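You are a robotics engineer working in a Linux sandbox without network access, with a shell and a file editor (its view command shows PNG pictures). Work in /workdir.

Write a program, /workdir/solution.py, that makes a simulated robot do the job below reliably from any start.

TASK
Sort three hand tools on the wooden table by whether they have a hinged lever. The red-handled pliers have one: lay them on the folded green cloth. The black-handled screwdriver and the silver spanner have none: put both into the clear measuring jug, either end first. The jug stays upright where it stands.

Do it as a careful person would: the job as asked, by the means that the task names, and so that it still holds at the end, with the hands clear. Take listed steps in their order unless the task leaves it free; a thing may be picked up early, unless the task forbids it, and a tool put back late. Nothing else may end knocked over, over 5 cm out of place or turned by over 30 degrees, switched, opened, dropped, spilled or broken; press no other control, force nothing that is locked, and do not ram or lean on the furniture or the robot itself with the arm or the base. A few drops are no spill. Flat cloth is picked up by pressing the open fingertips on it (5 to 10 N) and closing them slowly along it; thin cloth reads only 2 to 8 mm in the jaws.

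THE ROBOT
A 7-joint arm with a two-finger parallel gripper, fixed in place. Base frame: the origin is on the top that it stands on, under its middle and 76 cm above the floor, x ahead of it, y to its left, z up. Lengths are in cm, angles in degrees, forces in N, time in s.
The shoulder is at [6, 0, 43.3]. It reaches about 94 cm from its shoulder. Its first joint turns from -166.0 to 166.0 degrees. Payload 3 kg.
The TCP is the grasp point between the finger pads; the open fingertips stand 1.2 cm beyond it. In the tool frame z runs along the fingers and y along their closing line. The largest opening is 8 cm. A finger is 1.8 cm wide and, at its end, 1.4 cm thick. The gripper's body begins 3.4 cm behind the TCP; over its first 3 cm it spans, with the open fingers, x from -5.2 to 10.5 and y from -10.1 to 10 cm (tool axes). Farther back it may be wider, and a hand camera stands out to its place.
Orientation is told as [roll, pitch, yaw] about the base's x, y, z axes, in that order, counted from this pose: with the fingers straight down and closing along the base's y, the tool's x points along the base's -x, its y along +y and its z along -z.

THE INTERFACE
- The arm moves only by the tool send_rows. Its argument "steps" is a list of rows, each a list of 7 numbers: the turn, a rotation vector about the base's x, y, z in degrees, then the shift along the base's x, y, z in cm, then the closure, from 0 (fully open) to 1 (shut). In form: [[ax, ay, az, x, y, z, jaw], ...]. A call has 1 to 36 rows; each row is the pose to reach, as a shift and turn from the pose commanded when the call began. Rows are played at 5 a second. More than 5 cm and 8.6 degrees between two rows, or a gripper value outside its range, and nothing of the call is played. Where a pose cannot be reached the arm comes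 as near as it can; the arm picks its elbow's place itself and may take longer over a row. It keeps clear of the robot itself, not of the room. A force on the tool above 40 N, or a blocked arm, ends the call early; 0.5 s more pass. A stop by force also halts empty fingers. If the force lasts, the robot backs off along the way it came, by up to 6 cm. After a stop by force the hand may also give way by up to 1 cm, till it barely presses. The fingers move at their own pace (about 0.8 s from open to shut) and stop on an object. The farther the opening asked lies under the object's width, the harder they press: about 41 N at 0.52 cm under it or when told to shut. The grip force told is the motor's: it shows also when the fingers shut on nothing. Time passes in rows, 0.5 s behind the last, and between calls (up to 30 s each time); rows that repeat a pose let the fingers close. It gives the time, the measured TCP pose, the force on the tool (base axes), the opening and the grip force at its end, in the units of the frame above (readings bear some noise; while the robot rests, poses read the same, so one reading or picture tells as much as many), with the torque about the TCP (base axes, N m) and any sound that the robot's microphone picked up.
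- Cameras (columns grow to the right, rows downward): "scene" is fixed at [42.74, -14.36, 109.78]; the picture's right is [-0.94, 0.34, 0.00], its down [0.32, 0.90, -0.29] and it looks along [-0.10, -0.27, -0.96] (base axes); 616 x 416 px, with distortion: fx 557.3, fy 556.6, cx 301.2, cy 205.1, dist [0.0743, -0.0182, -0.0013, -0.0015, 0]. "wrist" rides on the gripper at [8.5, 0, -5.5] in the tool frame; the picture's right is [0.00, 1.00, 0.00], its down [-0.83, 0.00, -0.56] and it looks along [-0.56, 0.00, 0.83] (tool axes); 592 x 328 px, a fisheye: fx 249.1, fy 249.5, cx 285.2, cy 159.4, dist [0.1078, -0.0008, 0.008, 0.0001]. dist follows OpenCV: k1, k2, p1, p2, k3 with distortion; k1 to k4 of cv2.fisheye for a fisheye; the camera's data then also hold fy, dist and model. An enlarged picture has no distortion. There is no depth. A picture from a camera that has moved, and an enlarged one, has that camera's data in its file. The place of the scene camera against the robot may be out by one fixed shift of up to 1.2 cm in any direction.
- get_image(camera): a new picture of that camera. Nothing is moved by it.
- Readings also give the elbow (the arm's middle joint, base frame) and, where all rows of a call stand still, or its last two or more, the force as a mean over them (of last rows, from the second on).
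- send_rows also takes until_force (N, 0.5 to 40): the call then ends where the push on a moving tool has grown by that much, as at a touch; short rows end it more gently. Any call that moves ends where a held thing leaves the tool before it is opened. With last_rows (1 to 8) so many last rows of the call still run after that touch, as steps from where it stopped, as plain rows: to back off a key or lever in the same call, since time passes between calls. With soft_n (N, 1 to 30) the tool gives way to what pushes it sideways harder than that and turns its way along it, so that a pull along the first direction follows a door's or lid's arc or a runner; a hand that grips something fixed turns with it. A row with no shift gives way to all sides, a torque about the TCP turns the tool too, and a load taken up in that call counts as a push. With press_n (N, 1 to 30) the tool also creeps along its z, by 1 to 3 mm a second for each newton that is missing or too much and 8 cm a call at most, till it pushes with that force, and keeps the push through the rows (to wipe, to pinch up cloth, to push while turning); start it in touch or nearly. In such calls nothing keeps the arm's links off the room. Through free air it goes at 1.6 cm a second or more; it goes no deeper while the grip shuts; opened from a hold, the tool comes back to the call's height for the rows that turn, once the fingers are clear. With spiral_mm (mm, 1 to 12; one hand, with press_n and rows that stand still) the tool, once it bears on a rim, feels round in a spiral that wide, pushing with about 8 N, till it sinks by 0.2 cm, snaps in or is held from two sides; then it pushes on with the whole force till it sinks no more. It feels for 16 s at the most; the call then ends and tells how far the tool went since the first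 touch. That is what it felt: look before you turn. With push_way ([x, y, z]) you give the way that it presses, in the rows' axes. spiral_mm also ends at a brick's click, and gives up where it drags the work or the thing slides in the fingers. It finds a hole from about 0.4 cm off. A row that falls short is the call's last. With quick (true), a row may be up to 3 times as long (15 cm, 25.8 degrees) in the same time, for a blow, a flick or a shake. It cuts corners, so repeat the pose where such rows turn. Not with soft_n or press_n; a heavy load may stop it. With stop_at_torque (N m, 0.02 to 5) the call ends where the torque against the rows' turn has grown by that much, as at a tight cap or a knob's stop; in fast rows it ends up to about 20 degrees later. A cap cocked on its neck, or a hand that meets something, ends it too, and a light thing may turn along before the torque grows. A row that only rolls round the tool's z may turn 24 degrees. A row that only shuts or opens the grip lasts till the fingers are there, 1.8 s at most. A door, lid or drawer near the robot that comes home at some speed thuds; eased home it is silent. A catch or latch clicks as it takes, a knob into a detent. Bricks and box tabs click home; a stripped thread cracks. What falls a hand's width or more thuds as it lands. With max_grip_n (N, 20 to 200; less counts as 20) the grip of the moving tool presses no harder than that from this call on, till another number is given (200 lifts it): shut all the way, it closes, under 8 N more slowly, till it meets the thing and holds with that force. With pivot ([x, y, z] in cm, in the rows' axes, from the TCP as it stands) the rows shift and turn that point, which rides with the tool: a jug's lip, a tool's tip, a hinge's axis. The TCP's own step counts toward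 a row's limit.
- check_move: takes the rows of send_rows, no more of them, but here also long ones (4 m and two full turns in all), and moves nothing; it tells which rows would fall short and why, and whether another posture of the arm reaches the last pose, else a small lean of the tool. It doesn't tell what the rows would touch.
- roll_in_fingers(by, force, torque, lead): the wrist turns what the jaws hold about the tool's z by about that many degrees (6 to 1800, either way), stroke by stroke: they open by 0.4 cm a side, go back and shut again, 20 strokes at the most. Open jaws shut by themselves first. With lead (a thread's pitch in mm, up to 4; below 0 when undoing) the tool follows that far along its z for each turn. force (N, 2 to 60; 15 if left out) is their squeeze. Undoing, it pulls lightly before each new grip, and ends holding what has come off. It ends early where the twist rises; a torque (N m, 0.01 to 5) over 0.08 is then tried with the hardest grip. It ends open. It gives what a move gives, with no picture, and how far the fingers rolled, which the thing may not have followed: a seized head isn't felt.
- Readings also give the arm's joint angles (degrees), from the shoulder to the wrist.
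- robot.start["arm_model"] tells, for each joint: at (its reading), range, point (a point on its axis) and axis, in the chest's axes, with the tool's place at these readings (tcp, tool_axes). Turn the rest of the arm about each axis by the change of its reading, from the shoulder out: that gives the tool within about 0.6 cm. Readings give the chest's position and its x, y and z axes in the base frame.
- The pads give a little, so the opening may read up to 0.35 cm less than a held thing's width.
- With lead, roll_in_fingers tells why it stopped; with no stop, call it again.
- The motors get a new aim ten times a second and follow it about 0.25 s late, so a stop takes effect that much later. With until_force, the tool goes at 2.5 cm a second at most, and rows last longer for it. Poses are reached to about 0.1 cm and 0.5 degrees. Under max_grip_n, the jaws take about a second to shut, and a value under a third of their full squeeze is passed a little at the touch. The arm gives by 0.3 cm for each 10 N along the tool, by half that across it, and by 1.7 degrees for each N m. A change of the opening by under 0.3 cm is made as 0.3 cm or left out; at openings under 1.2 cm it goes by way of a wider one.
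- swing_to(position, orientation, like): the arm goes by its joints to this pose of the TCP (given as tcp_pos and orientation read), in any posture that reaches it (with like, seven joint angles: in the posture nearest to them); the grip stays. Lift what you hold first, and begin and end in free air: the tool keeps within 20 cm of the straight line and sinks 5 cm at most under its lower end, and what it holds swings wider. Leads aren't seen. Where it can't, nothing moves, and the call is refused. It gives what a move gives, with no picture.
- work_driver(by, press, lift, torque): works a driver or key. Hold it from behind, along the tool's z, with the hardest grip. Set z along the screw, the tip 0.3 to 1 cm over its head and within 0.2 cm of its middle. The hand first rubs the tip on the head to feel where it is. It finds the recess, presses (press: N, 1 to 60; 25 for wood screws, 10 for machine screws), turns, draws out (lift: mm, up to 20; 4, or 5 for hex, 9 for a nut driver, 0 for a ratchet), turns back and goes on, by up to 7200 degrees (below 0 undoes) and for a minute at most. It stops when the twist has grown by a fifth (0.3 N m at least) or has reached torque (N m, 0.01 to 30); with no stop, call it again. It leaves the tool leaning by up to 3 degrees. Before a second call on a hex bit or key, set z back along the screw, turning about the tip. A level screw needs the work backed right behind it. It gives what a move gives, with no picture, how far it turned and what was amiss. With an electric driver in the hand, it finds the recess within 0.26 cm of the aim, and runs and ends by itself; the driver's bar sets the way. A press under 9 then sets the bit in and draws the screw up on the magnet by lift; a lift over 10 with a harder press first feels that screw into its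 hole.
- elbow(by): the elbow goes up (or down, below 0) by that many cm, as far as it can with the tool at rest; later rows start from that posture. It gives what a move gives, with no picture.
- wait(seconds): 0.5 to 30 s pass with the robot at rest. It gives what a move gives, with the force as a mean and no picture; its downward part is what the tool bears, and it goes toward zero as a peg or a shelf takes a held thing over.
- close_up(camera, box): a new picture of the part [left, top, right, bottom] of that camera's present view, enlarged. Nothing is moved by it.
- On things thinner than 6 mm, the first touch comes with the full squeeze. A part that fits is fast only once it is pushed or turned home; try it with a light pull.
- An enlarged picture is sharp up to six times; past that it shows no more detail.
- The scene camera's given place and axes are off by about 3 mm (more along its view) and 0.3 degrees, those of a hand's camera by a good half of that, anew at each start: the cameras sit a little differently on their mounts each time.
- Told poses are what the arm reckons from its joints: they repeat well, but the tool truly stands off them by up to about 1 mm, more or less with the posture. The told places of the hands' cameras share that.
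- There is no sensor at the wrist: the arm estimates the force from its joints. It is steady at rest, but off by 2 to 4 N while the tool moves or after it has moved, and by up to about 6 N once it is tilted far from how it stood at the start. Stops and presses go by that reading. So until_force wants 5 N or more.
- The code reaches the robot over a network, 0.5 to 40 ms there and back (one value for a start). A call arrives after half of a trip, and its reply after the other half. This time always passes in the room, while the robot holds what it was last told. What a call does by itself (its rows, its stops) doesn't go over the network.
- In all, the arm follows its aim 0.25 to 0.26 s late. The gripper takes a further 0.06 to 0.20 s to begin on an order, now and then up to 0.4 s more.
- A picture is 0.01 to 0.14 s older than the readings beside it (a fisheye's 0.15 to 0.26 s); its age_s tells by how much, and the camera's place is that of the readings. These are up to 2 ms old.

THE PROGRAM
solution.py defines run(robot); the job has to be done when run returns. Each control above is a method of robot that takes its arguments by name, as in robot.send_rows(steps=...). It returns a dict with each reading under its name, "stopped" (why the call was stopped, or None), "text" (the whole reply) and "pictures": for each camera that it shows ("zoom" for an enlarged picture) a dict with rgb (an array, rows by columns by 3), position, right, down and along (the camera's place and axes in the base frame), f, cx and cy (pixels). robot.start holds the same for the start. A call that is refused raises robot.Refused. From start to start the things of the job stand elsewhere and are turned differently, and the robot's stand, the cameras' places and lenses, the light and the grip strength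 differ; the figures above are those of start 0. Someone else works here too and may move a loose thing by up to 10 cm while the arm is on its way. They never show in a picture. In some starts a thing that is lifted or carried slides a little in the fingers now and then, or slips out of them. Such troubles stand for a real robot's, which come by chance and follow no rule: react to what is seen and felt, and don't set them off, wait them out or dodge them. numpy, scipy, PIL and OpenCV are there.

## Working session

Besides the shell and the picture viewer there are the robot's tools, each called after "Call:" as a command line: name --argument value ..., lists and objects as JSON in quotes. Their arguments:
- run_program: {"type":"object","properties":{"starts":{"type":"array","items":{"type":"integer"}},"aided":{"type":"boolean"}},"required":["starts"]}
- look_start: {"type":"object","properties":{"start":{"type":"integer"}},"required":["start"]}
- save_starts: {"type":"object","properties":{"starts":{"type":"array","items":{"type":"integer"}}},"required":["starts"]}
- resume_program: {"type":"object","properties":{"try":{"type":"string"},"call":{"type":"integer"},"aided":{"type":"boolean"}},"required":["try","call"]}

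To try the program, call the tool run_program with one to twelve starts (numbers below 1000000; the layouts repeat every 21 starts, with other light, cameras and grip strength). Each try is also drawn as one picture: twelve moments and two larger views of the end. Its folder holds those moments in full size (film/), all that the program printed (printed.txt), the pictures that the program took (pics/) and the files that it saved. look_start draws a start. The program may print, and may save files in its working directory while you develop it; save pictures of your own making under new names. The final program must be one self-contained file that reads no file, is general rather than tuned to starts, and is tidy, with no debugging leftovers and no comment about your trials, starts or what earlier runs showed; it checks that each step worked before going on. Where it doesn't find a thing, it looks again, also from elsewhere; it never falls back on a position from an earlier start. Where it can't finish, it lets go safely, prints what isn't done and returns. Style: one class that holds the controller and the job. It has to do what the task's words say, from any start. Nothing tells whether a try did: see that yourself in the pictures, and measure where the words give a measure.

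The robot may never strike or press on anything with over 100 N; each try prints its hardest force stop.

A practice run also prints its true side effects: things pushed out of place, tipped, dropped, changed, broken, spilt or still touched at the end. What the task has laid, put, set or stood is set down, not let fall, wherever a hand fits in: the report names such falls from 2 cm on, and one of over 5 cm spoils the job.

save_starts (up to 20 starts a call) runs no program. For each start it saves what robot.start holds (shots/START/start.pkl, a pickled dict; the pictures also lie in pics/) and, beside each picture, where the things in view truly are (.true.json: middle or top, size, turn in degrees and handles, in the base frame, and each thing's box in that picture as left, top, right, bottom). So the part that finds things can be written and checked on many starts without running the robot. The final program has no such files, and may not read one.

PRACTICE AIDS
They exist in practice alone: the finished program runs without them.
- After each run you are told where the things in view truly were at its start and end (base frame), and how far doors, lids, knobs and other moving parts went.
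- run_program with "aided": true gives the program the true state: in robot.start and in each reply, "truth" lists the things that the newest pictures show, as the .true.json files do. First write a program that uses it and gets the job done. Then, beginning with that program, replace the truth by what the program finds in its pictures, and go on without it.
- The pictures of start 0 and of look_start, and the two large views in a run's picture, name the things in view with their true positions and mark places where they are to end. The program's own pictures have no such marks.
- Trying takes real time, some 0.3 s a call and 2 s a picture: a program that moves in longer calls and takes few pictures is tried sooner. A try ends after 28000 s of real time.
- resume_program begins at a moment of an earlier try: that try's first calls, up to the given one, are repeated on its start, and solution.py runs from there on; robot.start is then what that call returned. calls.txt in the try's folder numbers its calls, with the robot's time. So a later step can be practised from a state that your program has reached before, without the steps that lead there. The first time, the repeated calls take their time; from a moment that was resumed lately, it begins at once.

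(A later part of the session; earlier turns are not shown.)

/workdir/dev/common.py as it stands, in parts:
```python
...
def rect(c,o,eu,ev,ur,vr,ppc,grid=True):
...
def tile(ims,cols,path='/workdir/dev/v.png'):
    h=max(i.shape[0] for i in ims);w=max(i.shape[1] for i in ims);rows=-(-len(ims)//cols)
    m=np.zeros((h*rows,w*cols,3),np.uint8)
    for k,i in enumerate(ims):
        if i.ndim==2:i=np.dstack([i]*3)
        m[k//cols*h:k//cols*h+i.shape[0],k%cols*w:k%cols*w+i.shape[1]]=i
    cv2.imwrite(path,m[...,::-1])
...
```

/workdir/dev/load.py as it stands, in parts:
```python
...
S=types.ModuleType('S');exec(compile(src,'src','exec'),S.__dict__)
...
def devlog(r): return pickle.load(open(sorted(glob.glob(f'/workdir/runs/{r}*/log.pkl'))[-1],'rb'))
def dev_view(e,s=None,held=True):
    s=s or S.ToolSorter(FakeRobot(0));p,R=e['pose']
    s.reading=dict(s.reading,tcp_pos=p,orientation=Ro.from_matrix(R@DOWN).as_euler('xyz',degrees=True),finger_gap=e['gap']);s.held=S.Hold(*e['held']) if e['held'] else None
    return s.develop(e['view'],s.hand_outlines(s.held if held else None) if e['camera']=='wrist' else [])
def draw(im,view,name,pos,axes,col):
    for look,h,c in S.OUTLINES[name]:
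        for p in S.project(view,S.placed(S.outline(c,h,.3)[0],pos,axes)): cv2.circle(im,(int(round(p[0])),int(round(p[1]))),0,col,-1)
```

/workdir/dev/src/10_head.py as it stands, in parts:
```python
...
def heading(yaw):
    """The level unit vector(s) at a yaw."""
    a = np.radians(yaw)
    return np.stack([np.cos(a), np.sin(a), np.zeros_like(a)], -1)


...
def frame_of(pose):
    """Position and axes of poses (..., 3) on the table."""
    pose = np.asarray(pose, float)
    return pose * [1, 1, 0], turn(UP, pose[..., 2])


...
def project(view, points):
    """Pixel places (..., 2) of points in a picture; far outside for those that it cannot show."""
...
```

```bash
cd /workdir; head -120 runs/014_start9/dev.txt | cut -c1-260
```

```text
   16   spot jug #2 True 0.82 [0.13 0.02 0.  ]
   16   spot spanner #2 True 0.86 [0.23 0.02 0.15]
   23 survey jug -> (True, np.int64(0), 0.0)
   35   spot cloth #5 True 0.75 [ 0.22  0.08 -1.03]
   42 survey cloth -> True
   50   spot screwdriver #8 True 0.95 [-0.13 -0.1  -0.62]
   50   spot pliers #8 True 0.92 [-0.02  0.22  0.49]
   56 survey screwdriver -> True
   68   spot spanner #11 True 0.9 [ 0.37 -0.33 -0.69]
   74 survey spanner -> True
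   84   spot pliers #14 True 0.93 [ 0.05  0.17 -0.37]
   90 survey pliers -> True
   90 plan pliers flat -> (8, np.float64(0.4))
  100   confirm pliers #17 True 0.96 [0.09 0.08 0.11]
  107   open 0.0 gap 4.79 [68.6  8.   1.5] tilt 18 q [ 7. 63.  1. 81. -4. 54. -6.]
  124   inhand pliers #18 [-0.1  0.1 -0. ] gap 4.79
  124   confirm cloth #18 False 0.0 [ 0.22  0.08 -1.03]
  127 raise_elbow -> None
  138   inhand pliers #19 [-0.1  0.1 -0. ] gap 4.76
  138   spot cloth #19 False  [ 0.22  0.08 -1.03]
  138   inhand pliers #20 [-0.1  0.1 -0. ] gap 4.76
  154   inhand pliers #21 [-0.1  0.1 -0. ] gap 4.76
  154   spot cloth #21 False  [ 0.22  0.08 -1.03]
  160 raise_elbow -> None
  171   inhand pliers #22 [-0.5  0.1 -0.1] gap 4.73
  183   inhand pliers #23 [-0.6  0.  -0.4] gap 4.73
  198   inhand pliers #24 [-0.7  0.1 -0.5] gap 4.7
  198   spot cloth #24 False  [ 0.22  0.08 -1.03]
  209   inhand pliers #25 [-0.7  0.  -0.7] gap 4.7
  209   spot cloth #25 False  [ 0.22  0.08 -1.03]
  219   inhand pliers #26 [-0.7  0.1 -0.7] gap 4.68
  219   spot cloth #26 False  [ 0.22  0.08 -1.03]
  229   inhand pliers #27 [-0.8  0.1 -0.9] gap 4.45
  229   spot cloth #27 False  [ 0.22  0.08 -1.03]
  232   FOLLOW short stopped in row 10: the force on the tool passed its limit at [19.3 57.3 30.1] goal [23.1 63.8 21.9] F [-1.4, -3.5, 1.4] ['reach', 'glide', 'glide']
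  232   GLIDE failed [ 51.  -5.  31. 127.  -8.  81. -21.] to [23. 64. 22.] ['hover_over', 'travel_to_best', 'reach'] every row is in reach
  233 raise_elbow -> None
  236   FOLLOW short stopped in row 4: the force on the tool passed its limit at  [21.4 59.2 33.3] goal [23.1 63.8 27.9] F [0.3, -7.3, -1.0] ['reach', 'glide', 'glide']
  236   GLIDE failed [ 51.  14.  29. 113. -12.  59. -19.] to [23. 64. 28.] ['hover_over', 'travel_to_best', 'reach'] every row is in reach
  236 PRINT Starting this step afresh: the arm found no way on.
  241   FOLLOW short stopped in row 23: the held thing left the tool; the command [63.1 33.  15.9] goal [63.2 33.  15.9] F [-0.3, -1.7, -2.2] ['reach', 'glide', 'glide']
  241   GLIDE failed [ 50.  20.  28. 109. -14.  57. -19.] to [63. 33. 16.] ['lay_on_table', 'carry', 'reach'] every row is in reach
  242 raise_elbow -> None
  244   release pliers [  63.7   33.9 -121.7] z 21.8
  244 PRINT Starting this step afresh: the pliers slipped out of the fingers.
  252   TRUTH moved pliers [65.4, 36.5, 22.1] -122.0 -> [37.9, -2.0, 37.8] -162.0
  252   spot cloth #29 True 0.75 [ 0.24  0.14 -0.82]
  255   TRUTH moved pliers [37.9, -2.0, 37.8] -162.0 -> [47.5, 3.3, 37.8] -162.0
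  258   TRUTH moved pliers [47.5, 3.3, 37.8] -162.0 -> [46.4, -7.9, 37.7] -167.0
  258 survey cloth -> True
  268   TRUTH moved pliers [46.4, -7.9, 37.7] -167.0 -> [64.5, 42.9, 37.4] -107.0
  268   spot pliers #32 False  [  8.84   1.01 -14.67]
  278   TRUTH moved pliers [64.5, 42.9, 37.4] -107.0 -> [33.2, -36.1, 47.7] 165.0
  289   TRUTH moved pliers [33.2, -36.1, 47.7] 165.0 -> [23.6, 41.6, 47.7] -75.0
  289   GLIDE failed [118. -37. -46. 134. -26.  75. -35.] to [ 20. -39.  25.] ['hover_over', 'travel_to_best', 'reach'] would fall short: row 13, 14, 15, 16, 17, 18, 19, 20, 21, 22, 23, 24, 25, 26, 27, 28, 29, 30 (row 13: the arm 
  291 raise_elbow -> None
  301 raise_elbow -> None
  307   TRUTH moved pliers [23.6, 41.6, 47.7] -75.0 -> [21.7, -43.5, 37.0] 114.0
  307   spot pliers #36 False  [ 53.66 -70.61 124.33]
  315   TRUTH moved pliers [21.7, -43.5, 37.0] 114.0 -> [49.4, -16.0, 36.8] 163.0
  315   spot pliers #37 False  [  0.97 -52.71  75.33]
  323   TRUTH moved pliers [49.4, -16.0, 36.8] 163.0 -> [46.2, 22.7, 36.8] -149.0
  323   spot pliers #38 False  [-20.74  -1.43  27.33]
  332   TRUTH moved pliers [46.2, 22.7, 36.8] -149.0 -> [14.4, 45.4, 36.7] -99.0
  332   spot pliers #39 False  [  3.63  49.64 -22.67]
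  334   FOLLOW short stopped in row 9: the force on the tool passed its limit at  [20.7 55.8 27.6] goal [22.  59.9 25.2] F [0.5, -1.2, -2.8] ['reach', 'glide', 'glide']
  334   GLIDE failed [ 43.  -5.  39. 127.  -7.  81. -21.] to [22. 60. 25.] ['hover_over', 'travel_to_best', 'reach'] every row is in reach
  335 raise_elbow -> None
  338   FOLLOW short stopped in row 3: the force on the tool passed its limit at  [21. 57. 33.] goal [22.  59.9 31.2] F [0.2, -1.6, -3.6] ['reach', 'glide', 'glide']
  338   GLIDE failed [ 58.  14.  19. 114.  -8.  58. -20.] to [22. 60. 31.] ['hover_over', 'travel_to_best', 'reach'] every row is in reach
  338 PRINT Starting this step afresh: the arm found no way on.
  338   TRUTH moved pliers [14.4, 45.4, 36.7] -99.0 -> [20.9, 61.2, 31.5] -94.0
  348   TRUTH moved pliers [20.9, 61.2, 31.5] -94.0 -> [64.3, 42.5, 36.5] -114.0
  348   spot pliers #41 False  [ 8.1   2.1  -7.67]
  357   TRUTH moved pliers [64.3, 42.5, 36.5] -114.0 -> [33.0, -36.2, 47.1] 162.0
  368   TRUTH moved pliers [33.0, -36.2, 47.1] 162.0 -> [23.8, 41.6, 47.1] -78.0
  368   GLIDE failed [118. -37. -46. 134. -27.  75. -34.] to [ 20. -39.  25.] ['hover_over', 'travel_to_best', 'reach'] would fall short: row 13, 14, 15, 16, 17, 18, 19, 20, 21, 22, 23, 24, 25, 26, 27, 28, 29, 30 (row 13: the arm 
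  370 raise_elbow -> None
  380 raise_elbow -> None
  386   TRUTH moved pliers [23.8, 41.6, 47.1] -78.0 -> [21.5, -43.4, 36.5] 110.0
  386   spot pliers #45 False  [ 58.24 -66.85 128.33]
  394   TRUTH moved pliers [21.5, -43.4, 36.5] 110.0 -> [49.1, -16.2, 36.4] 158.0
  394   spot pliers #46 False  [  5.28 -52.72  80.33]
  402   TRUTH moved pliers [49.1, -16.2, 36.4] 158.0 -> [46.2, 22.5, 36.4] -153.0
  402   spot pliers #47 False  [-20.73  -3.05  31.33]
  411   TRUTH moved pliers [46.2, 22.5, 36.4] -153.0 -> [14.6, 45.3, 36.4] -104.0
  411   spot pliers #48 False  [ -0.82  49.55 -17.67]
  413   FOLLOW short stopped in row 9: the force on the tool passed its limit at  [20.8 56.9 27.3] goal [22.  59.9 25.2] F [-1.1, -1.7, -3.4] ['reach', 'glide', 'glide']
  413   GLIDE failed [ 38.  -6.  44. 127.  -7.  81. -21.] to [22. 60. 25.] ['hover_over', 'travel_to_best', 'reach'] every row is in reach
  414 raise_elbow -> None
  424   TRUTH moved pliers [14.6, 45.3, 36.4] -104.0 -> [21.7, 65.3, 35.6] 25.0
  424   spot pliers #49 False  [  24.76  -46.97 -146.67]
  428 raise_elbow -> None
  433   TRUTH moved pliers [21.7, 65.3, 35.6] 25.0 -> [50.8, 50.9, 35.9] -8.0
  433   spot pliers #50 False  [  15.09  -15.83 -113.67]
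  441   TRUTH moved pliers [50.8, 50.9, 35.9] -8.0 -> [69.6, 24.0, 35.8] -38.0
  441   spot pliers #51 False  [-10.79   3.35 -83.67]
  449   TRUTH moved pliers [69.6, 24.0, 35.8] -38.0 -> [73.4, -8.6, 35.8] -67.0
  449   spot pliers #52 False  [-42.95   6.84 -54.67]
  457   TRUTH moved pliers [73.4, -8.6, 35.8] -67.0 -> [61.5, -39.3, 35.8] -96.0
  457   spot pliers #53 False  [-73.04  -6.31 -25.67]
  465   TRUTH moved pliers [61.5, -39.3, 35.8] -96.0 -> [36.6, -60.9, 35.8] -126.0
  465   spot pliers #54 False  [-92.61 -34.65   4.33]
  465 survey pliers -> False
  465 plan spanner upright -> (2, np.float64(2.0))
  477   confirm spanner #55 True 0.69 [-0.03 -0.03 -0.02]
  484   open 0.0 gap 1.85 [73.2 -7.8  1.6] tilt 33 q [ -10.   64.    1.  102.  -12.  -19. -176.]
  503   inhand spanner #56 [-0.1  0.1 -0.5] gap 1.82
  503   confirm jug #56 False 0.28 [-0.13 -0.15  0.  ]
  507 raise_elbow -> None
  520   inhand spanner #57 [-0.1 -0.  -0.9] gap 1.82
  520   spot jug #57 False  [-0.13 -0.15  0.  ]
  520   inhand spanner #58 [-0.1 -0.  -0.9] gap 1.82
  533   inhand spanner #59 [-0.2  0.  -1.5] gap 1.82
  533   spot jug #59 False  [-0.13 -0.15  0.  ]
  543   release spanner [ 76.5  -3.  -34.5] z 21.7
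  543 PRINT Starting this step afresh: the spanner slipped out of the fingers.
  551   spot jug #61 True 0.8 [ 0.16 -0.    0.  ]
  557 survey jug -> (True, np.int64(0), 0.0)
  567   spot spanner #64 True 0.91 [ 0.28 -0.05 -0.76]
```

```bash
cd /workdir; head -60 runs/014_start0/dev.txt | cut -c1-260; echo; head -40 runs/014_start13/dev.txt | cut -c1-260
```

```text
   13   spot jug #2 True 0.82 [-0.07  0.18  0.  ]
   19 survey jug -> (True, np.int64(136), 136.0)
   30   spot cloth #5 True 0.71 [ 0.24  0.4  -1.11]
   36 survey cloth -> True
   44   spot screwdriver #8 True 0.93 [-0.23  0.42  0.16]
   50 survey screwdriver -> True
   58   spot spanner #11 True 0.89 [-0.24  0.14  0.29]
   65 survey spanner -> True
   74   spot pliers #14 True 0.91 [-0.4   0.03  0.35]
   80 survey pliers -> True
   80 plan pliers flat -> (8, np.float64(1.3))
   90   confirm pliers #17 True 0.9 [-0.28  0.02  0.19]
   97   open 0.0 gap 0.0 [ 30.7 -42.3   1.6] tilt 35 q [-48.  51.  -6. 110. -24.  49. -21.]
  100   open 7.5 gap 7.48 [ 30.7 -42.3   1.6] tilt 35 q [-48.  51.  -6. 110. -24.  49. -21.]
  102 PRINT Starting this step afresh: the fingers did not get the pliers.
  102   TRUTH moved pliers [30.2, -43.0, 0.8] -11.0 -> [25.5, -35.4, 0.8] -77.0
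  110   spot pliers #19 False  [ 7.6   2.14 66.19]
  117   spot pliers #21 False  [ 7.6   2.14 66.19]
  143 raise_elbow -> None
  147   spot pliers #24 False  [ 7.6   2.14 66.19]
  151 raise_elbow -> None
  157   spot pliers #25 False  [ 7.6   2.14 66.19]
  160 raise_elbow -> None
  166   spot pliers #26 False  [ 7.6   2.14 66.19]
  169 raise_elbow -> None
  175   spot pliers #27 False  [ 7.6   2.14 66.19]
  179 raise_elbow -> None
  186   spot pliers #28 False  [ 7.6   2.14 66.19]
  190 raise_elbow -> None
  195   spot pliers #29 False  [ 7.6   2.14 66.19]
  197   FOLLOW short stopped in row 7: the force on the tool passed its limit at  [59.6 40.2 30.9] goal [63.2 33.  25.2] F [0.2, -0.9, 0.4] ['reach', 'glide', 'glide']
  197   GLIDE failed [-92. -43. 130.  79.   6.  72. -88.] to [63. 33. 25.] ['hover_over', 'travel_to_best', 'reach'] every row is in reach
  198 raise_elbow -> None
  203 raise_elbow -> None
  208   spot pliers #30 False  [ 7.6   2.14 66.19]
  212 raise_elbow -> None
  217   spot pliers #31 False  [ 7.6   2.14 66.19]
  220 raise_elbow -> None
  225   spot pliers #32 False  [ 7.6   2.14 66.19]
  225   GLIDE failed [-164.  -67.   97.   78.   42.   81. -105.] to [ 48. -51.  25.] ['hover_over', 'travel_to_best', 'reach'] would fall short: row 13, 14, 15, 16, 17, 18, 19, 20, 21, 22, 23, 24, 25, 26, 27, 28, 29, 30 (row 13: joint 1 
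  226 raise_elbow -> None
  227   FOLLOW short  [ 61.7 -42.8  40.9] goal [ 61.5 -42.9  45.3] F [-0.7, -1.2, 0.4] ['travel_to_best', 'reach', 'shift']
  227   GLIDE failed [-164.  -72.   90.   76.   49.   86. -108.] to [ 48. -51.  31.] ['hover_over', 'travel_to_best', 'reach'] would fall short: row 12, 13, 14, 15, 16, 17, 18, 19, 20, 21, 22, 23, 24, 25, 26, 27, 28, 29, 30 (row 12: join
  227 PRINT Starting this step afresh: the arm found no way on.
  231 raise_elbow -> None
  234   GLIDE failed [-162.  -66.  102.  107.   69.   72.  -65.] to [ 35. -45.  39.] ['hover_over', 'travel_to_best', 'reach'] would fall short: row 16, 17, 18, 19, 20, 21, 22, 23, 24, 25, 26, 27, 28, 29, 30, 31 (row 16: joint 1 at its e
  236   GLIDE failed [-162.  -68.  101.  106.   71.   74.  -38.] to [ 33. -47.  39.] ['hover_over', 'travel_to_best', 'reach'] would fall short: row 8, 9, 10, 11, 12, 13, 14, 15, 16, 17, 18, 19, 20, 21, 22, 23, 24, 25, 26, 27, 28, 29, 30
  243   spot pliers #34 False  [ 7.6   2.14 66.19]
  247 raise_elbow -> None
  252   spot pliers #36 False  [ 7.6   2.14 66.19]
  256 raise_elbow -> None
  278 raise_elbow -> None
  283   spot pliers #39 False  [ 7.6   2.14 66.19]
  291   spot pliers #40 False  [ 7.6   2.14 66.19]
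  294 raise_elbow -> None
  300   spot pliers #41 False  [ 7.6   2.14 66.19]
  304 raise_elbow -> None
  310   spot pliers #42 False  [ 7.6   2.14 66.19]
  315 raise_elbow -> None
  321   spot pliers #43 False  [ 7.6   2.14 66.19]

   16   spot jug #2 True 0.74 [ 0.   -0.16  0.  ]
   22 survey jug -> (True, np.int64(224), -139.0)
   34   spot cloth #5 True 0.74 [ 0.1  -0.15 -0.67]
   40 survey cloth -> True
   45 raise_elbow -> None
   51   spot screwdriver #8 True 0.86 [ 0.15 -0.15 -0.2 ]
   57 survey screwdriver -> True
   66   spot spanner #11 True 0.8 [0.33 0.2  0.87]
   73 survey spanner -> True
   82   spot pliers #14 True 0.9 [0.02 0.16 0.24]
   88 survey pliers -> True
   88 plan pliers flat -> (6, np.float64(0.9))
   98   confirm pliers #17 True 0.9 [-0.01  0.2   0.11]
  105   open 0.0 gap 4.77 [41.2 40.2  1.6] tilt 35 q [ 67.  54. -11. 107. -31.  43. -33.]
  118   inhand pliers #18 [0.  0.1 0. ] gap 4.77
  118   confirm cloth #18 False 0.0 [-0.2  -0.29  1.89]
  127   inhand pliers #19 [ 0.   0.1 -0.1] gap 4.77
  127   spot cloth #19 False  [-0.2  -0.29  1.89]
  127   inhand pliers #20 [ 0.   0.1 -0.1] gap 4.77
  138   inhand pliers #21 [-0.   0.  -0.1] gap 4.77
  138   spot cloth #21 False  [-0.2  -0.29  1.89]
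  152   inhand pliers #22 [-0.   0.1 -0.1] gap 4.77
  166   inhand pliers #23 [-0.   0.  -0.1] gap 4.77
  184   inhand pliers #24 [-0.   0.1 -0.1] gap 4.77
  184   spot cloth #24 False  [-0.2  -0.29  1.89]
  189 raise_elbow -> None
  195   inhand pliers #25 [-0.1  0.  -0.1] gap 4.77
  195   spot cloth #25 False  [-0.2  -0.29  1.89]
  206   inhand pliers #26 [-0.1 -0.  -0.1] gap 4.77
  206   spot cloth #26 True 0.0 [-0.6  -0.3  -0.72]
  216   inhand pliers #27 [-0.1  0.  -0.1] gap 4.77
  216   spot cloth #27 False  [-0.6  -0.3  -0.72]
  225   inhand pliers #28 [-0.1  0.  -0.2] gap 4.77
  225   spot cloth #28 False  [-0.6  -0.3  -0.72]
  238   inhand pliers #29 [-0.1  0.  -0.2] gap 4.77
  238   spot cloth #29 False  [-0.6  -0.3  -0.72]
  246   inhand pliers #30 [-0.1  0.  -0.2] gap 4.77
  246   spot cloth #30 False  [-0.6  -0.3  -0.72]
  256   inhand pliers #31 [-0.1 -0.  -0.2] gap 4.77
  256   spot cloth #31 False  [-0.6  -0.3  -0.72]
```

```bash
cd /workdir/dev; cat > t_show.py <<'E'
from load import *
ims=[]
for a in sys.argv[1:]:
    r,ids=a.split(':');L=devlog(r)
    for k in map(int,ids.split(',')):
        e=L[k];im=e['view']['rgb'].copy();v=dev_view(e)
        m=np.isnan(v['tone'][...,0]).astype(np.uint8);cv2.drawContours(im,cv2.findContours(m,cv2.RETR_LIST,cv2.CHAIN_APPROX_NONE)[0],-1,(255,0,255),1)
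        if e['held']:
            p,R=e['pose'];h=e['held'];draw(im,e['view'],h[0],p+R@h[1],R@h[2],(0,255,0))
        for n,q in e['things'].items():
            if n!='jug': draw(im,e['view'],n,*S.frame_of(q),(255,255,0))
            else:
                for r_,z in((5,0),(5.95,14.5)):
                    for p in S.project(e['view'],q*[1,1,0]+r_*S.heading(np.arange(0,360,6))+z*S.UP): cv2.circle(im,(int(p[0]),int(p[1])),0,(255,255,0),-1)
        cv2.putText(im,f'{r} #{k}',(4,14),0,.5,(255,255,0));ims.append(im)
tile(ims,min(3,len(ims)))
E
python3 t_show.py 014_start9:18,19,56,57 014_start0:17,18,19 014_start13:18,19; sed -n 120,200p ../runs/014_start9/dev.txt | cut -c1-200
```

```text
  567   spot spanner #64 True 0.91 [ 0.28 -0.05 -0.76]
  574 survey spanner -> True
  574 plan spanner upright -> (2, np.float64(2.3))
  584   confirm spanner #67 True 0.71 [-0.03  0.06 -0.14]
  592   open 0.0 gap 1.82 [64.   2.4  1.6] tilt 33 q [ 44.  70. -43. 119. -29. -27. -95.]
  598 raise_elbow -> None
  608   inhand spanner #68 [-0.2  0.  -0.9] gap 1.82
  608   confirm jug #68 False 0.18 [-0.27 -0.15  0.  ]
  617   release spanner [ 77.2  -1.9 -20.6] z 16.2
  617 PRINT Starting this step afresh: the spanner slipped out of the fingers.
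  626   spot jug #70 True 0.81 [0.2  0.06 0.  ]
  632 survey jug -> (True, np.int64(0), 0.0)
  642   spot spanner #73 True 0.9 [ 0.19  0.09 -0.71]
  649 survey spanner -> True
  649 plan spanner upright -> (6, np.float64(0.3))
  658   confirm spanner #76 True 0.82 [ 0.07  0.04 -0.19]
  665   open 0.0 gap 1.85 [69.9  6.8  1.6] tilt 39 q [ 27.  61. -18.  96. -54.  28. -50.]
  670   release spanner [ 73.9  -4.1 -67.1] z 16.1
  670 PRINT Starting this step afresh: the spanner slipped out of the fingers.
  678   spot spanner #78 True 0.88 [ 0.09  0.06 -0.8 ]
  684 survey spanner -> True
  684 plan spanner upright -> (6, np.float64(0.1))
  694   confirm spanner #81 True 0.78 [0.06 0.15 0.47]
  701   open 0.0 gap 1.82 [74.2  6.1  1.6] tilt 39 q [ 18.  70.  -7.  73. -42.  53. -50.]
  714   inhand spanner #82 [-0.2 -0.  -0.9] gap 1.82
  714   confirm jug #82 False 0.14 [-0.15 -0.26  0.  ]
  730   inhand spanner #83 [-0.1 -0.1 -1.3] gap 1.82
  730   spot jug #83 False  [-0.15 -0.26  0.  ]
  730   inhand spanner #84 [-0.1 -0.1 -1.3] gap 1.82
  736 raise_elbow -> None
  747   inhand spanner #85 [-0.1 -0.  -1.4] gap 1.82
  747   spot jug #85 False  [-0.15 -0.26  0.  ]
  756   inhand spanner #86 [-0.2  0.  -1.4] gap 1.82
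  756   spot jug #86 False  [-0.15 -0.26  0.  ]
  758   release spanner [ 66.3  22.9 -65.1] z 30.4
  758 PRINT Starting this step afresh: the spanner slipped out of the fingers.
  769   spot jug #88 True 0.82 [ 0.2  -0.01  0.  ]
  775 survey jug -> (True, np.int64(0), 0.0)
  787   spot spanner #91 True 0.92 [ 0.1   0.15 -0.27]
  794 survey spanner -> True
  794 plan spanner upright -> 0
  794 plan spanner flat -> (6, np.float64(0.2))
  803   confirm spanner #94 True 0.78 [ 0.16  0.12 -0.62]
  810   open 0.0 gap 1.32 [66.1 27.5  1.3] tilt 0 q [ 24.  61.   1.  91.  -1.  29. -73.]
  822   release spanner [ 65.  20. -90.] z 1.3
  824   open 3.8 gap 3.81 [65.  19.7  1.3] tilt 0 q [ 19.  56.  -0. 101.   1.  23. -72.]
  826 lay_on_table -> None
  835   spot spanner #96 True 0.9 [ 0.12  0.1  -0.31]
  842 survey spanner -> True
  842 plan spanner upright -> (6, np.float64(0.1))
  851   confirm spanner #99 True 0.72 [ 0.05  0.09 -0.25]
  858   open 0.0 gap 1.82 [65.1 27.7  1.6] tilt 39 q [ 42.  72. -12.  67. -21.  66. -42.]
  872   inhand spanner #100 [-0.1 -0.  -0.1] gap 1.82
  872   confirm jug #100 False 0.36 [ 0.2  -0.01  0.  ]
  875   GLIDE failed [ 15.  41. -16. 101.  16.  41. -10.] to [72.  0. 17.] ['hover_over', 'travel_to_best', 'reach'] would fall short: row 29, 30 (row 29: joint 7 at its end (1 is at the shoulder); sh
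  886   inhand spanner #101 [-0.1 -0.1 -0.5] gap 1.82
  886   spot jug #101 False  [ 0.2  -0.01  0.  ]
  886   inhand spanner #102 [-0.1 -0.1 -0.5] gap 1.82
  891   release spanner [ 72.2   0.8 -85.3] z 17.4
  891 PRINT Starting this step afresh: the spanner slipped out of the fingers.
  901   spot jug #104 True 0.8 [ 0.2  -0.03  0.  ]
  907 survey jug -> (True, np.int64(0), 0.0)
  918   spot spanner #107 True 0.85 [ 0.05  0.15 -0.6 ]
  925 survey spanner -> True
  925 plan spanner upright -> 0
  925 plan spanner flat -> (4, np.float64(0.0))
  934   confirm spanner #110 True 0.69 [ 0.06  0.1  -0.58]
  941   open 0.0 gap 1.29 [71.7  4.3  1.3] tilt 0 q [  6.  60.  -2.  91.   3.  28. -61.]
  952   release spanner [  65.    5. -120.] z 1.3
  954   open 3.8 gap 3.78 [64.8  4.7  1.3] tilt 0 q [  7.  53.  -2. 108.   5.  19. -58.]
  956 lay_on_table -> None
  964   spot spanner #112 True 0.89 [0.1  0.14 0.14]
  971 survey spanner -> True
  971 plan spanner upright -> (6, np.float64(0.0))
  980   confirm spanner #115 True 0.74 [-0.    0.15  0.65]
  987   open 0.0 gap 1.85 [69.  11.6  1.6] tilt 39 q [ 24.  76. -10.  60. -15.  76. -34.]
 1000   inhand spanner #116 [-0.1  0.  -0.6] gap 1.82
 1000   confirm jug #116 True 0.44 [-0.47 -0.21  0.  ]
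 1000 check_hold -> None
 1004   inhand spanner #117 [-0.1  0.  -0.6] gap 1.82
 1012   release spanner [ 97.7   2.4 -64.3] z 16.6
```

View /workdir/dev/v.png

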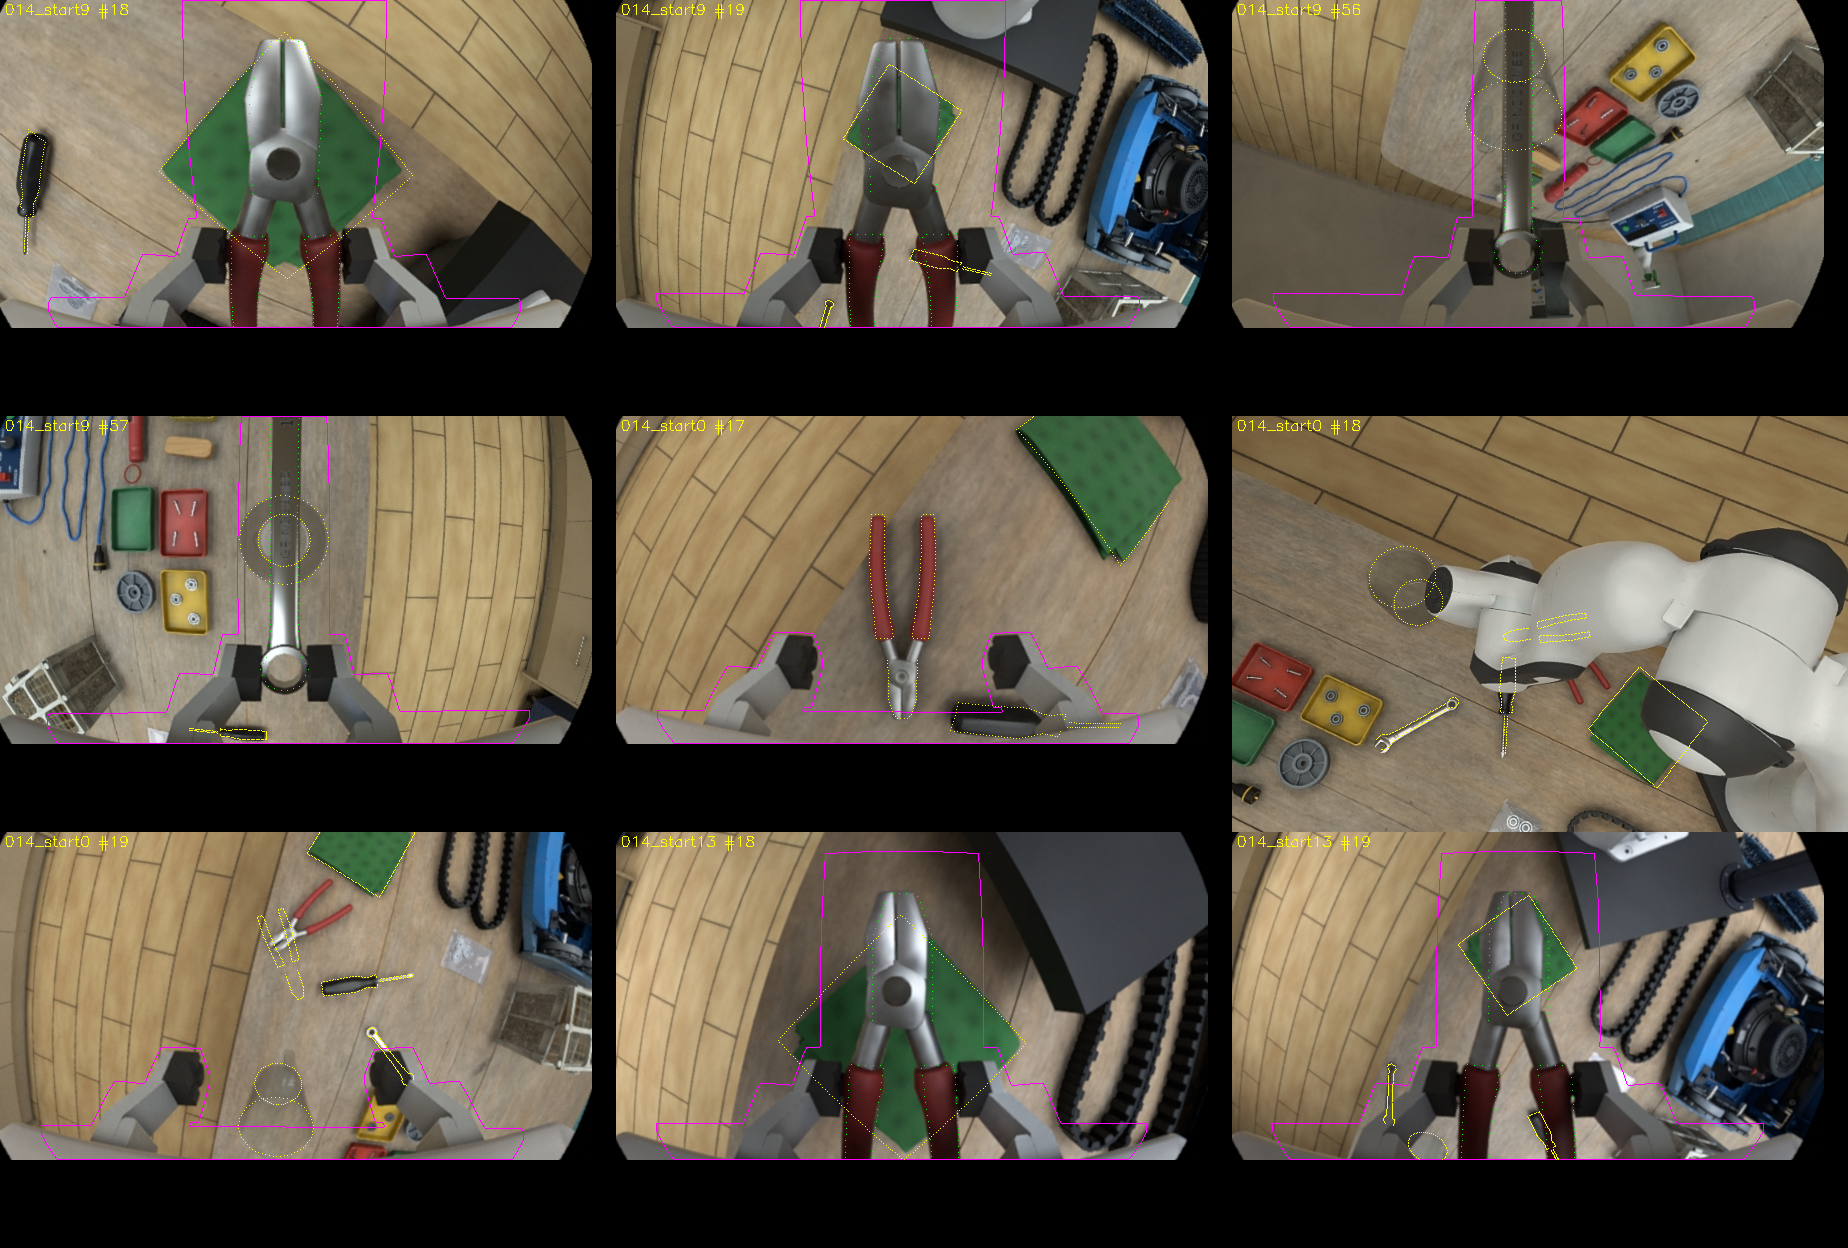

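```bash
cd /workdir
grep -n "" runs/014_start0/calls.txt | sed -n 62,85p | cut -d: -f2
```

```text
62 68.5 s check_move
63 70.0 s send_rows
64 70.1 s check_move
65 72.6 s send_rows
66 73.6 s wait
67 73.6 s get_image
68 75.7 s send_rows
69 76.7 s wait
70 76.7 s get_image
71 78.7 s send_rows
72 79.7 s wait
73 79.7 s get_image
74 82.1 s check_move
75 84.2 s send_rows
76 84.2 s check_move
77 86.3 s send_rows
78 86.4 s check_move
79 88.7 s send_rows
80 89.7 s wait
81 89.7 s get_image
82 91.7 s send_rows
83 94.3 s send_rows
84 96.9 s send_rows
85 99.6 s send_rows
```

```bash
cd /workdir; cat > solution.py <<'E'
import numpy as np, cv2
def run(robot):
    ims=[]
    def show(tag,r):
        g=robot.get_image(camera='wrist');ims.append(g['pictures']['wrist']['rgb'])
        t=[(t['centre'],t['yaw']) for t in g.get('truth',[]) if t['name']=='pliers']
        print(tag,r['time_s'],r['stopped'],'gap',r['finger_gap'],r['finger_force'],r['ft_force'],t)
    show('rest',robot.wait(seconds=.5))
    for o in (6,5.2,4.7,4.0,0):
        show(o,robot.send_rows(steps=[[0,0,0,0,0,0,1-o/8]]*4))
    cv2.imwrite('m.png',np.vstack([np.hstack(ims[:3]),np.hstack(ims[3:])])[...,::-1])
E
```

```text
(no output)
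```

Call:
resume_program --try "014_start0" --call 83 --aided true

```text
start 0: the program ran to its end; ended at 103 s after 12 calls; force stops 0; side effects: none; picture: runs/015_start0/film.png
truly, at the start (base frame, cm): pliers middle [30.2, -43.0, 0.8], turned -11.0 degrees; folded cleaning cloth middle [19.1, -17.8, 1.0], turned 118.0 degrees; cross-head screwdriver middle [42.9, -30.7, 1.4], turned 68.0 degrees; measuring jug middle [51.9, -56.3, 7.3], turned 136.0 degrees; spanner middle [59.8, -33.5, 0.4], turned 10.0 degrees
truly, at the end (base frame, cm): pliers middle [25.5, -35.4, 0.8], turned -77.0 degrees; folded cleaning cloth middle [19.1, -17.8, 1.0], turned 118.0 degrees; cross-head screwdriver middle [42.9, -30.7, 1.4], turned 68.0 degrees; measuring jug middle [51.9, -56.3, 7.3], turned 136.0 degrees; spanner middle [59.8, -33.5, 0.4], turned 10.0 degrees; track link middle [36.5, -7.1, 1.4], turned to -0.0 degrees (shut 0.0, open 50.0); track link middle [32.8, -6.3, 1.4], turned to -0.0 degrees (shut 0.0, open 50.0); bagged ball bearing middle [48.2, -10.6, 0.5], turned -6.0 degrees; bagged ball bearing middle [46.4, -8.8, 0.5], turned -25.0 degrees; ball bearing middle [68.5, -39.6, 0.8], turned -45.0 degrees; track link middle [39.1, -4.8, 1.4], turned to 0.0 degrees (shut 0.0, open 50.0); track link middle [29.8, -3.7, 1.4], turned to -0.0 degrees (shut 0.0, open 50.0); zip bag of bearings middle [50.3, -7.6, 0.4]; yellow parts tray middle [72.1, -41.0, 1.1], turned -45.0 degrees; track link middle [27.0, -0.6, 1.4], turned to -0.0 degrees (shut 0.0, open 50.0); ball bearing middle [73.7, -44.5, 0.8], turned -45.0 degrees
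truly, parts that move: track link turns from 0 (shut) to 50 (open) degrees: -0 at the start, -0 to -0 on the way, -0 at the end; track link turns from 0 (shut) to 50 (open) degrees: -0 at the start, -0 to -0 on the way, -0 at the end; track link turns from 0 (shut) to 50 (open) degrees: 0 at the start, 0 to 0 on the way, 0 at the end; track link turns from 0 (shut) to 50 (open) degrees: -0 at the start, -0 to -0 on the way, -0 at the end; track link turns from 0 (shut) to 50 (open) degrees: 0 at the start, 0 to 0 on the way, 0 at the end; track link turns from 0 (shut) to 50 (open) degrees: 0 at the start, 0 to 0 on the way, 0 at the end; track link turns from 0 (shut) to 50 (open) degrees: 0 at the start, 0 to 0 on the way, 0 at the end; track link turns from 0 (shut) to 50 (open) degrees: -0 at the start, -0 to -0 on the way, -0 at the end
rest 95.3 None gap 7.39 0.1 [-1.5, -1.3, 0.9] [([25.5, -35.4, 0.8], -77.0)]
6 96.9 None gap 6.0 0.0 [-1.6, -1.3, 0.9] [([25.5, -35.4, 0.8], -77.0)]
5.2 98.4 None gap 5.19 0.1 [-1.6, -1.2, 0.9] [([25.5, -35.4, 0.8], -77.0)]
4.7 99.9 None gap 4.7 0.1 [-1.5, -1.2, 0.9] [([25.5, -35.4, 0.8], -77.0)]
4.0 101.5 None gap 4.0 0.1 [-1.5, -1.2, 0.9] [([25.5, -35.4, 0.8], -77.0)]
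0 103.2 None gap 0.0 32.4 [-1.5, -1.2, 0.9] [([25.5, -35.4, 0.8], -77.0)]
```

```bash
cd /workdir/dev; cat > t_dbg.py <<'E'
from load import *
L=devlog('014_start0');ims=[]
for k in (17,19,21,33,35):
    e=L[k]
    if 'pliers' not in e['T']: continue
    t=e['T']['pliers'];print(k,e['camera'],t);a=t['yaw']
    ims.append(rect(e['view'],np.r_[t['centre'][:2],1.0],S.heading(a),-S.heading(a+90),(-11,11),(-7,7),30))
ims.append(cv2.resize(cv2.imread('/workdir/runs/015_start0/m.png')[:328,:592,::-1],(660,366)))
tile(ims,2)
E
python3 t_dbg.py
```

```text
17 wrist {'name': 'pliers', 'centre': [30.2, -43.0, 0.8], 'size': [17.3, 4.0, 1.6], 'yaw': -11.0, 'tilt': 1, 'foot_top_z': [-0.2, 1.7], 'handles': [[26.3, -41.4, 0.7]]}
19 wrist {'name': 'pliers', 'centre': [25.5, -35.4, 0.8], 'size': [17.3, 4.0, 1.6], 'yaw': -77.0, 'tilt': 1, 'foot_top_z': [-0.2, 1.7], 'handles': [[25.3, -31.3, 0.7]]}
21 wrist {'name': 'pliers', 'centre': [25.5, -35.4, 0.8], 'size': [17.3, 4.0, 1.6], 'yaw': -77.0, 'tilt': 1, 'foot_top_z': [-0.2, 1.7], 'handles': [[25.3, -31.3, 0.7]]}
33 scene {'name': 'pliers', 'centre': [25.5, -35.4, 0.8], 'size': [17.3, 4.0, 1.6], 'yaw': -77.0, 'tilt': 1, 'foot_top_z': [-0.2, 1.7], 'handles': [[25.3, -31.3, 0.7]]}
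35 scene {'name': 'pliers', 'centre': [25.5, -35.4, 0.8], 'size': [17.3, 4.0, 1.6], 'yaw': -77.0, 'tilt': 1, 'foot_top_z': [-0.2, 1.7], 'handles': [[25.3, -31.3, 0.7]]}
```

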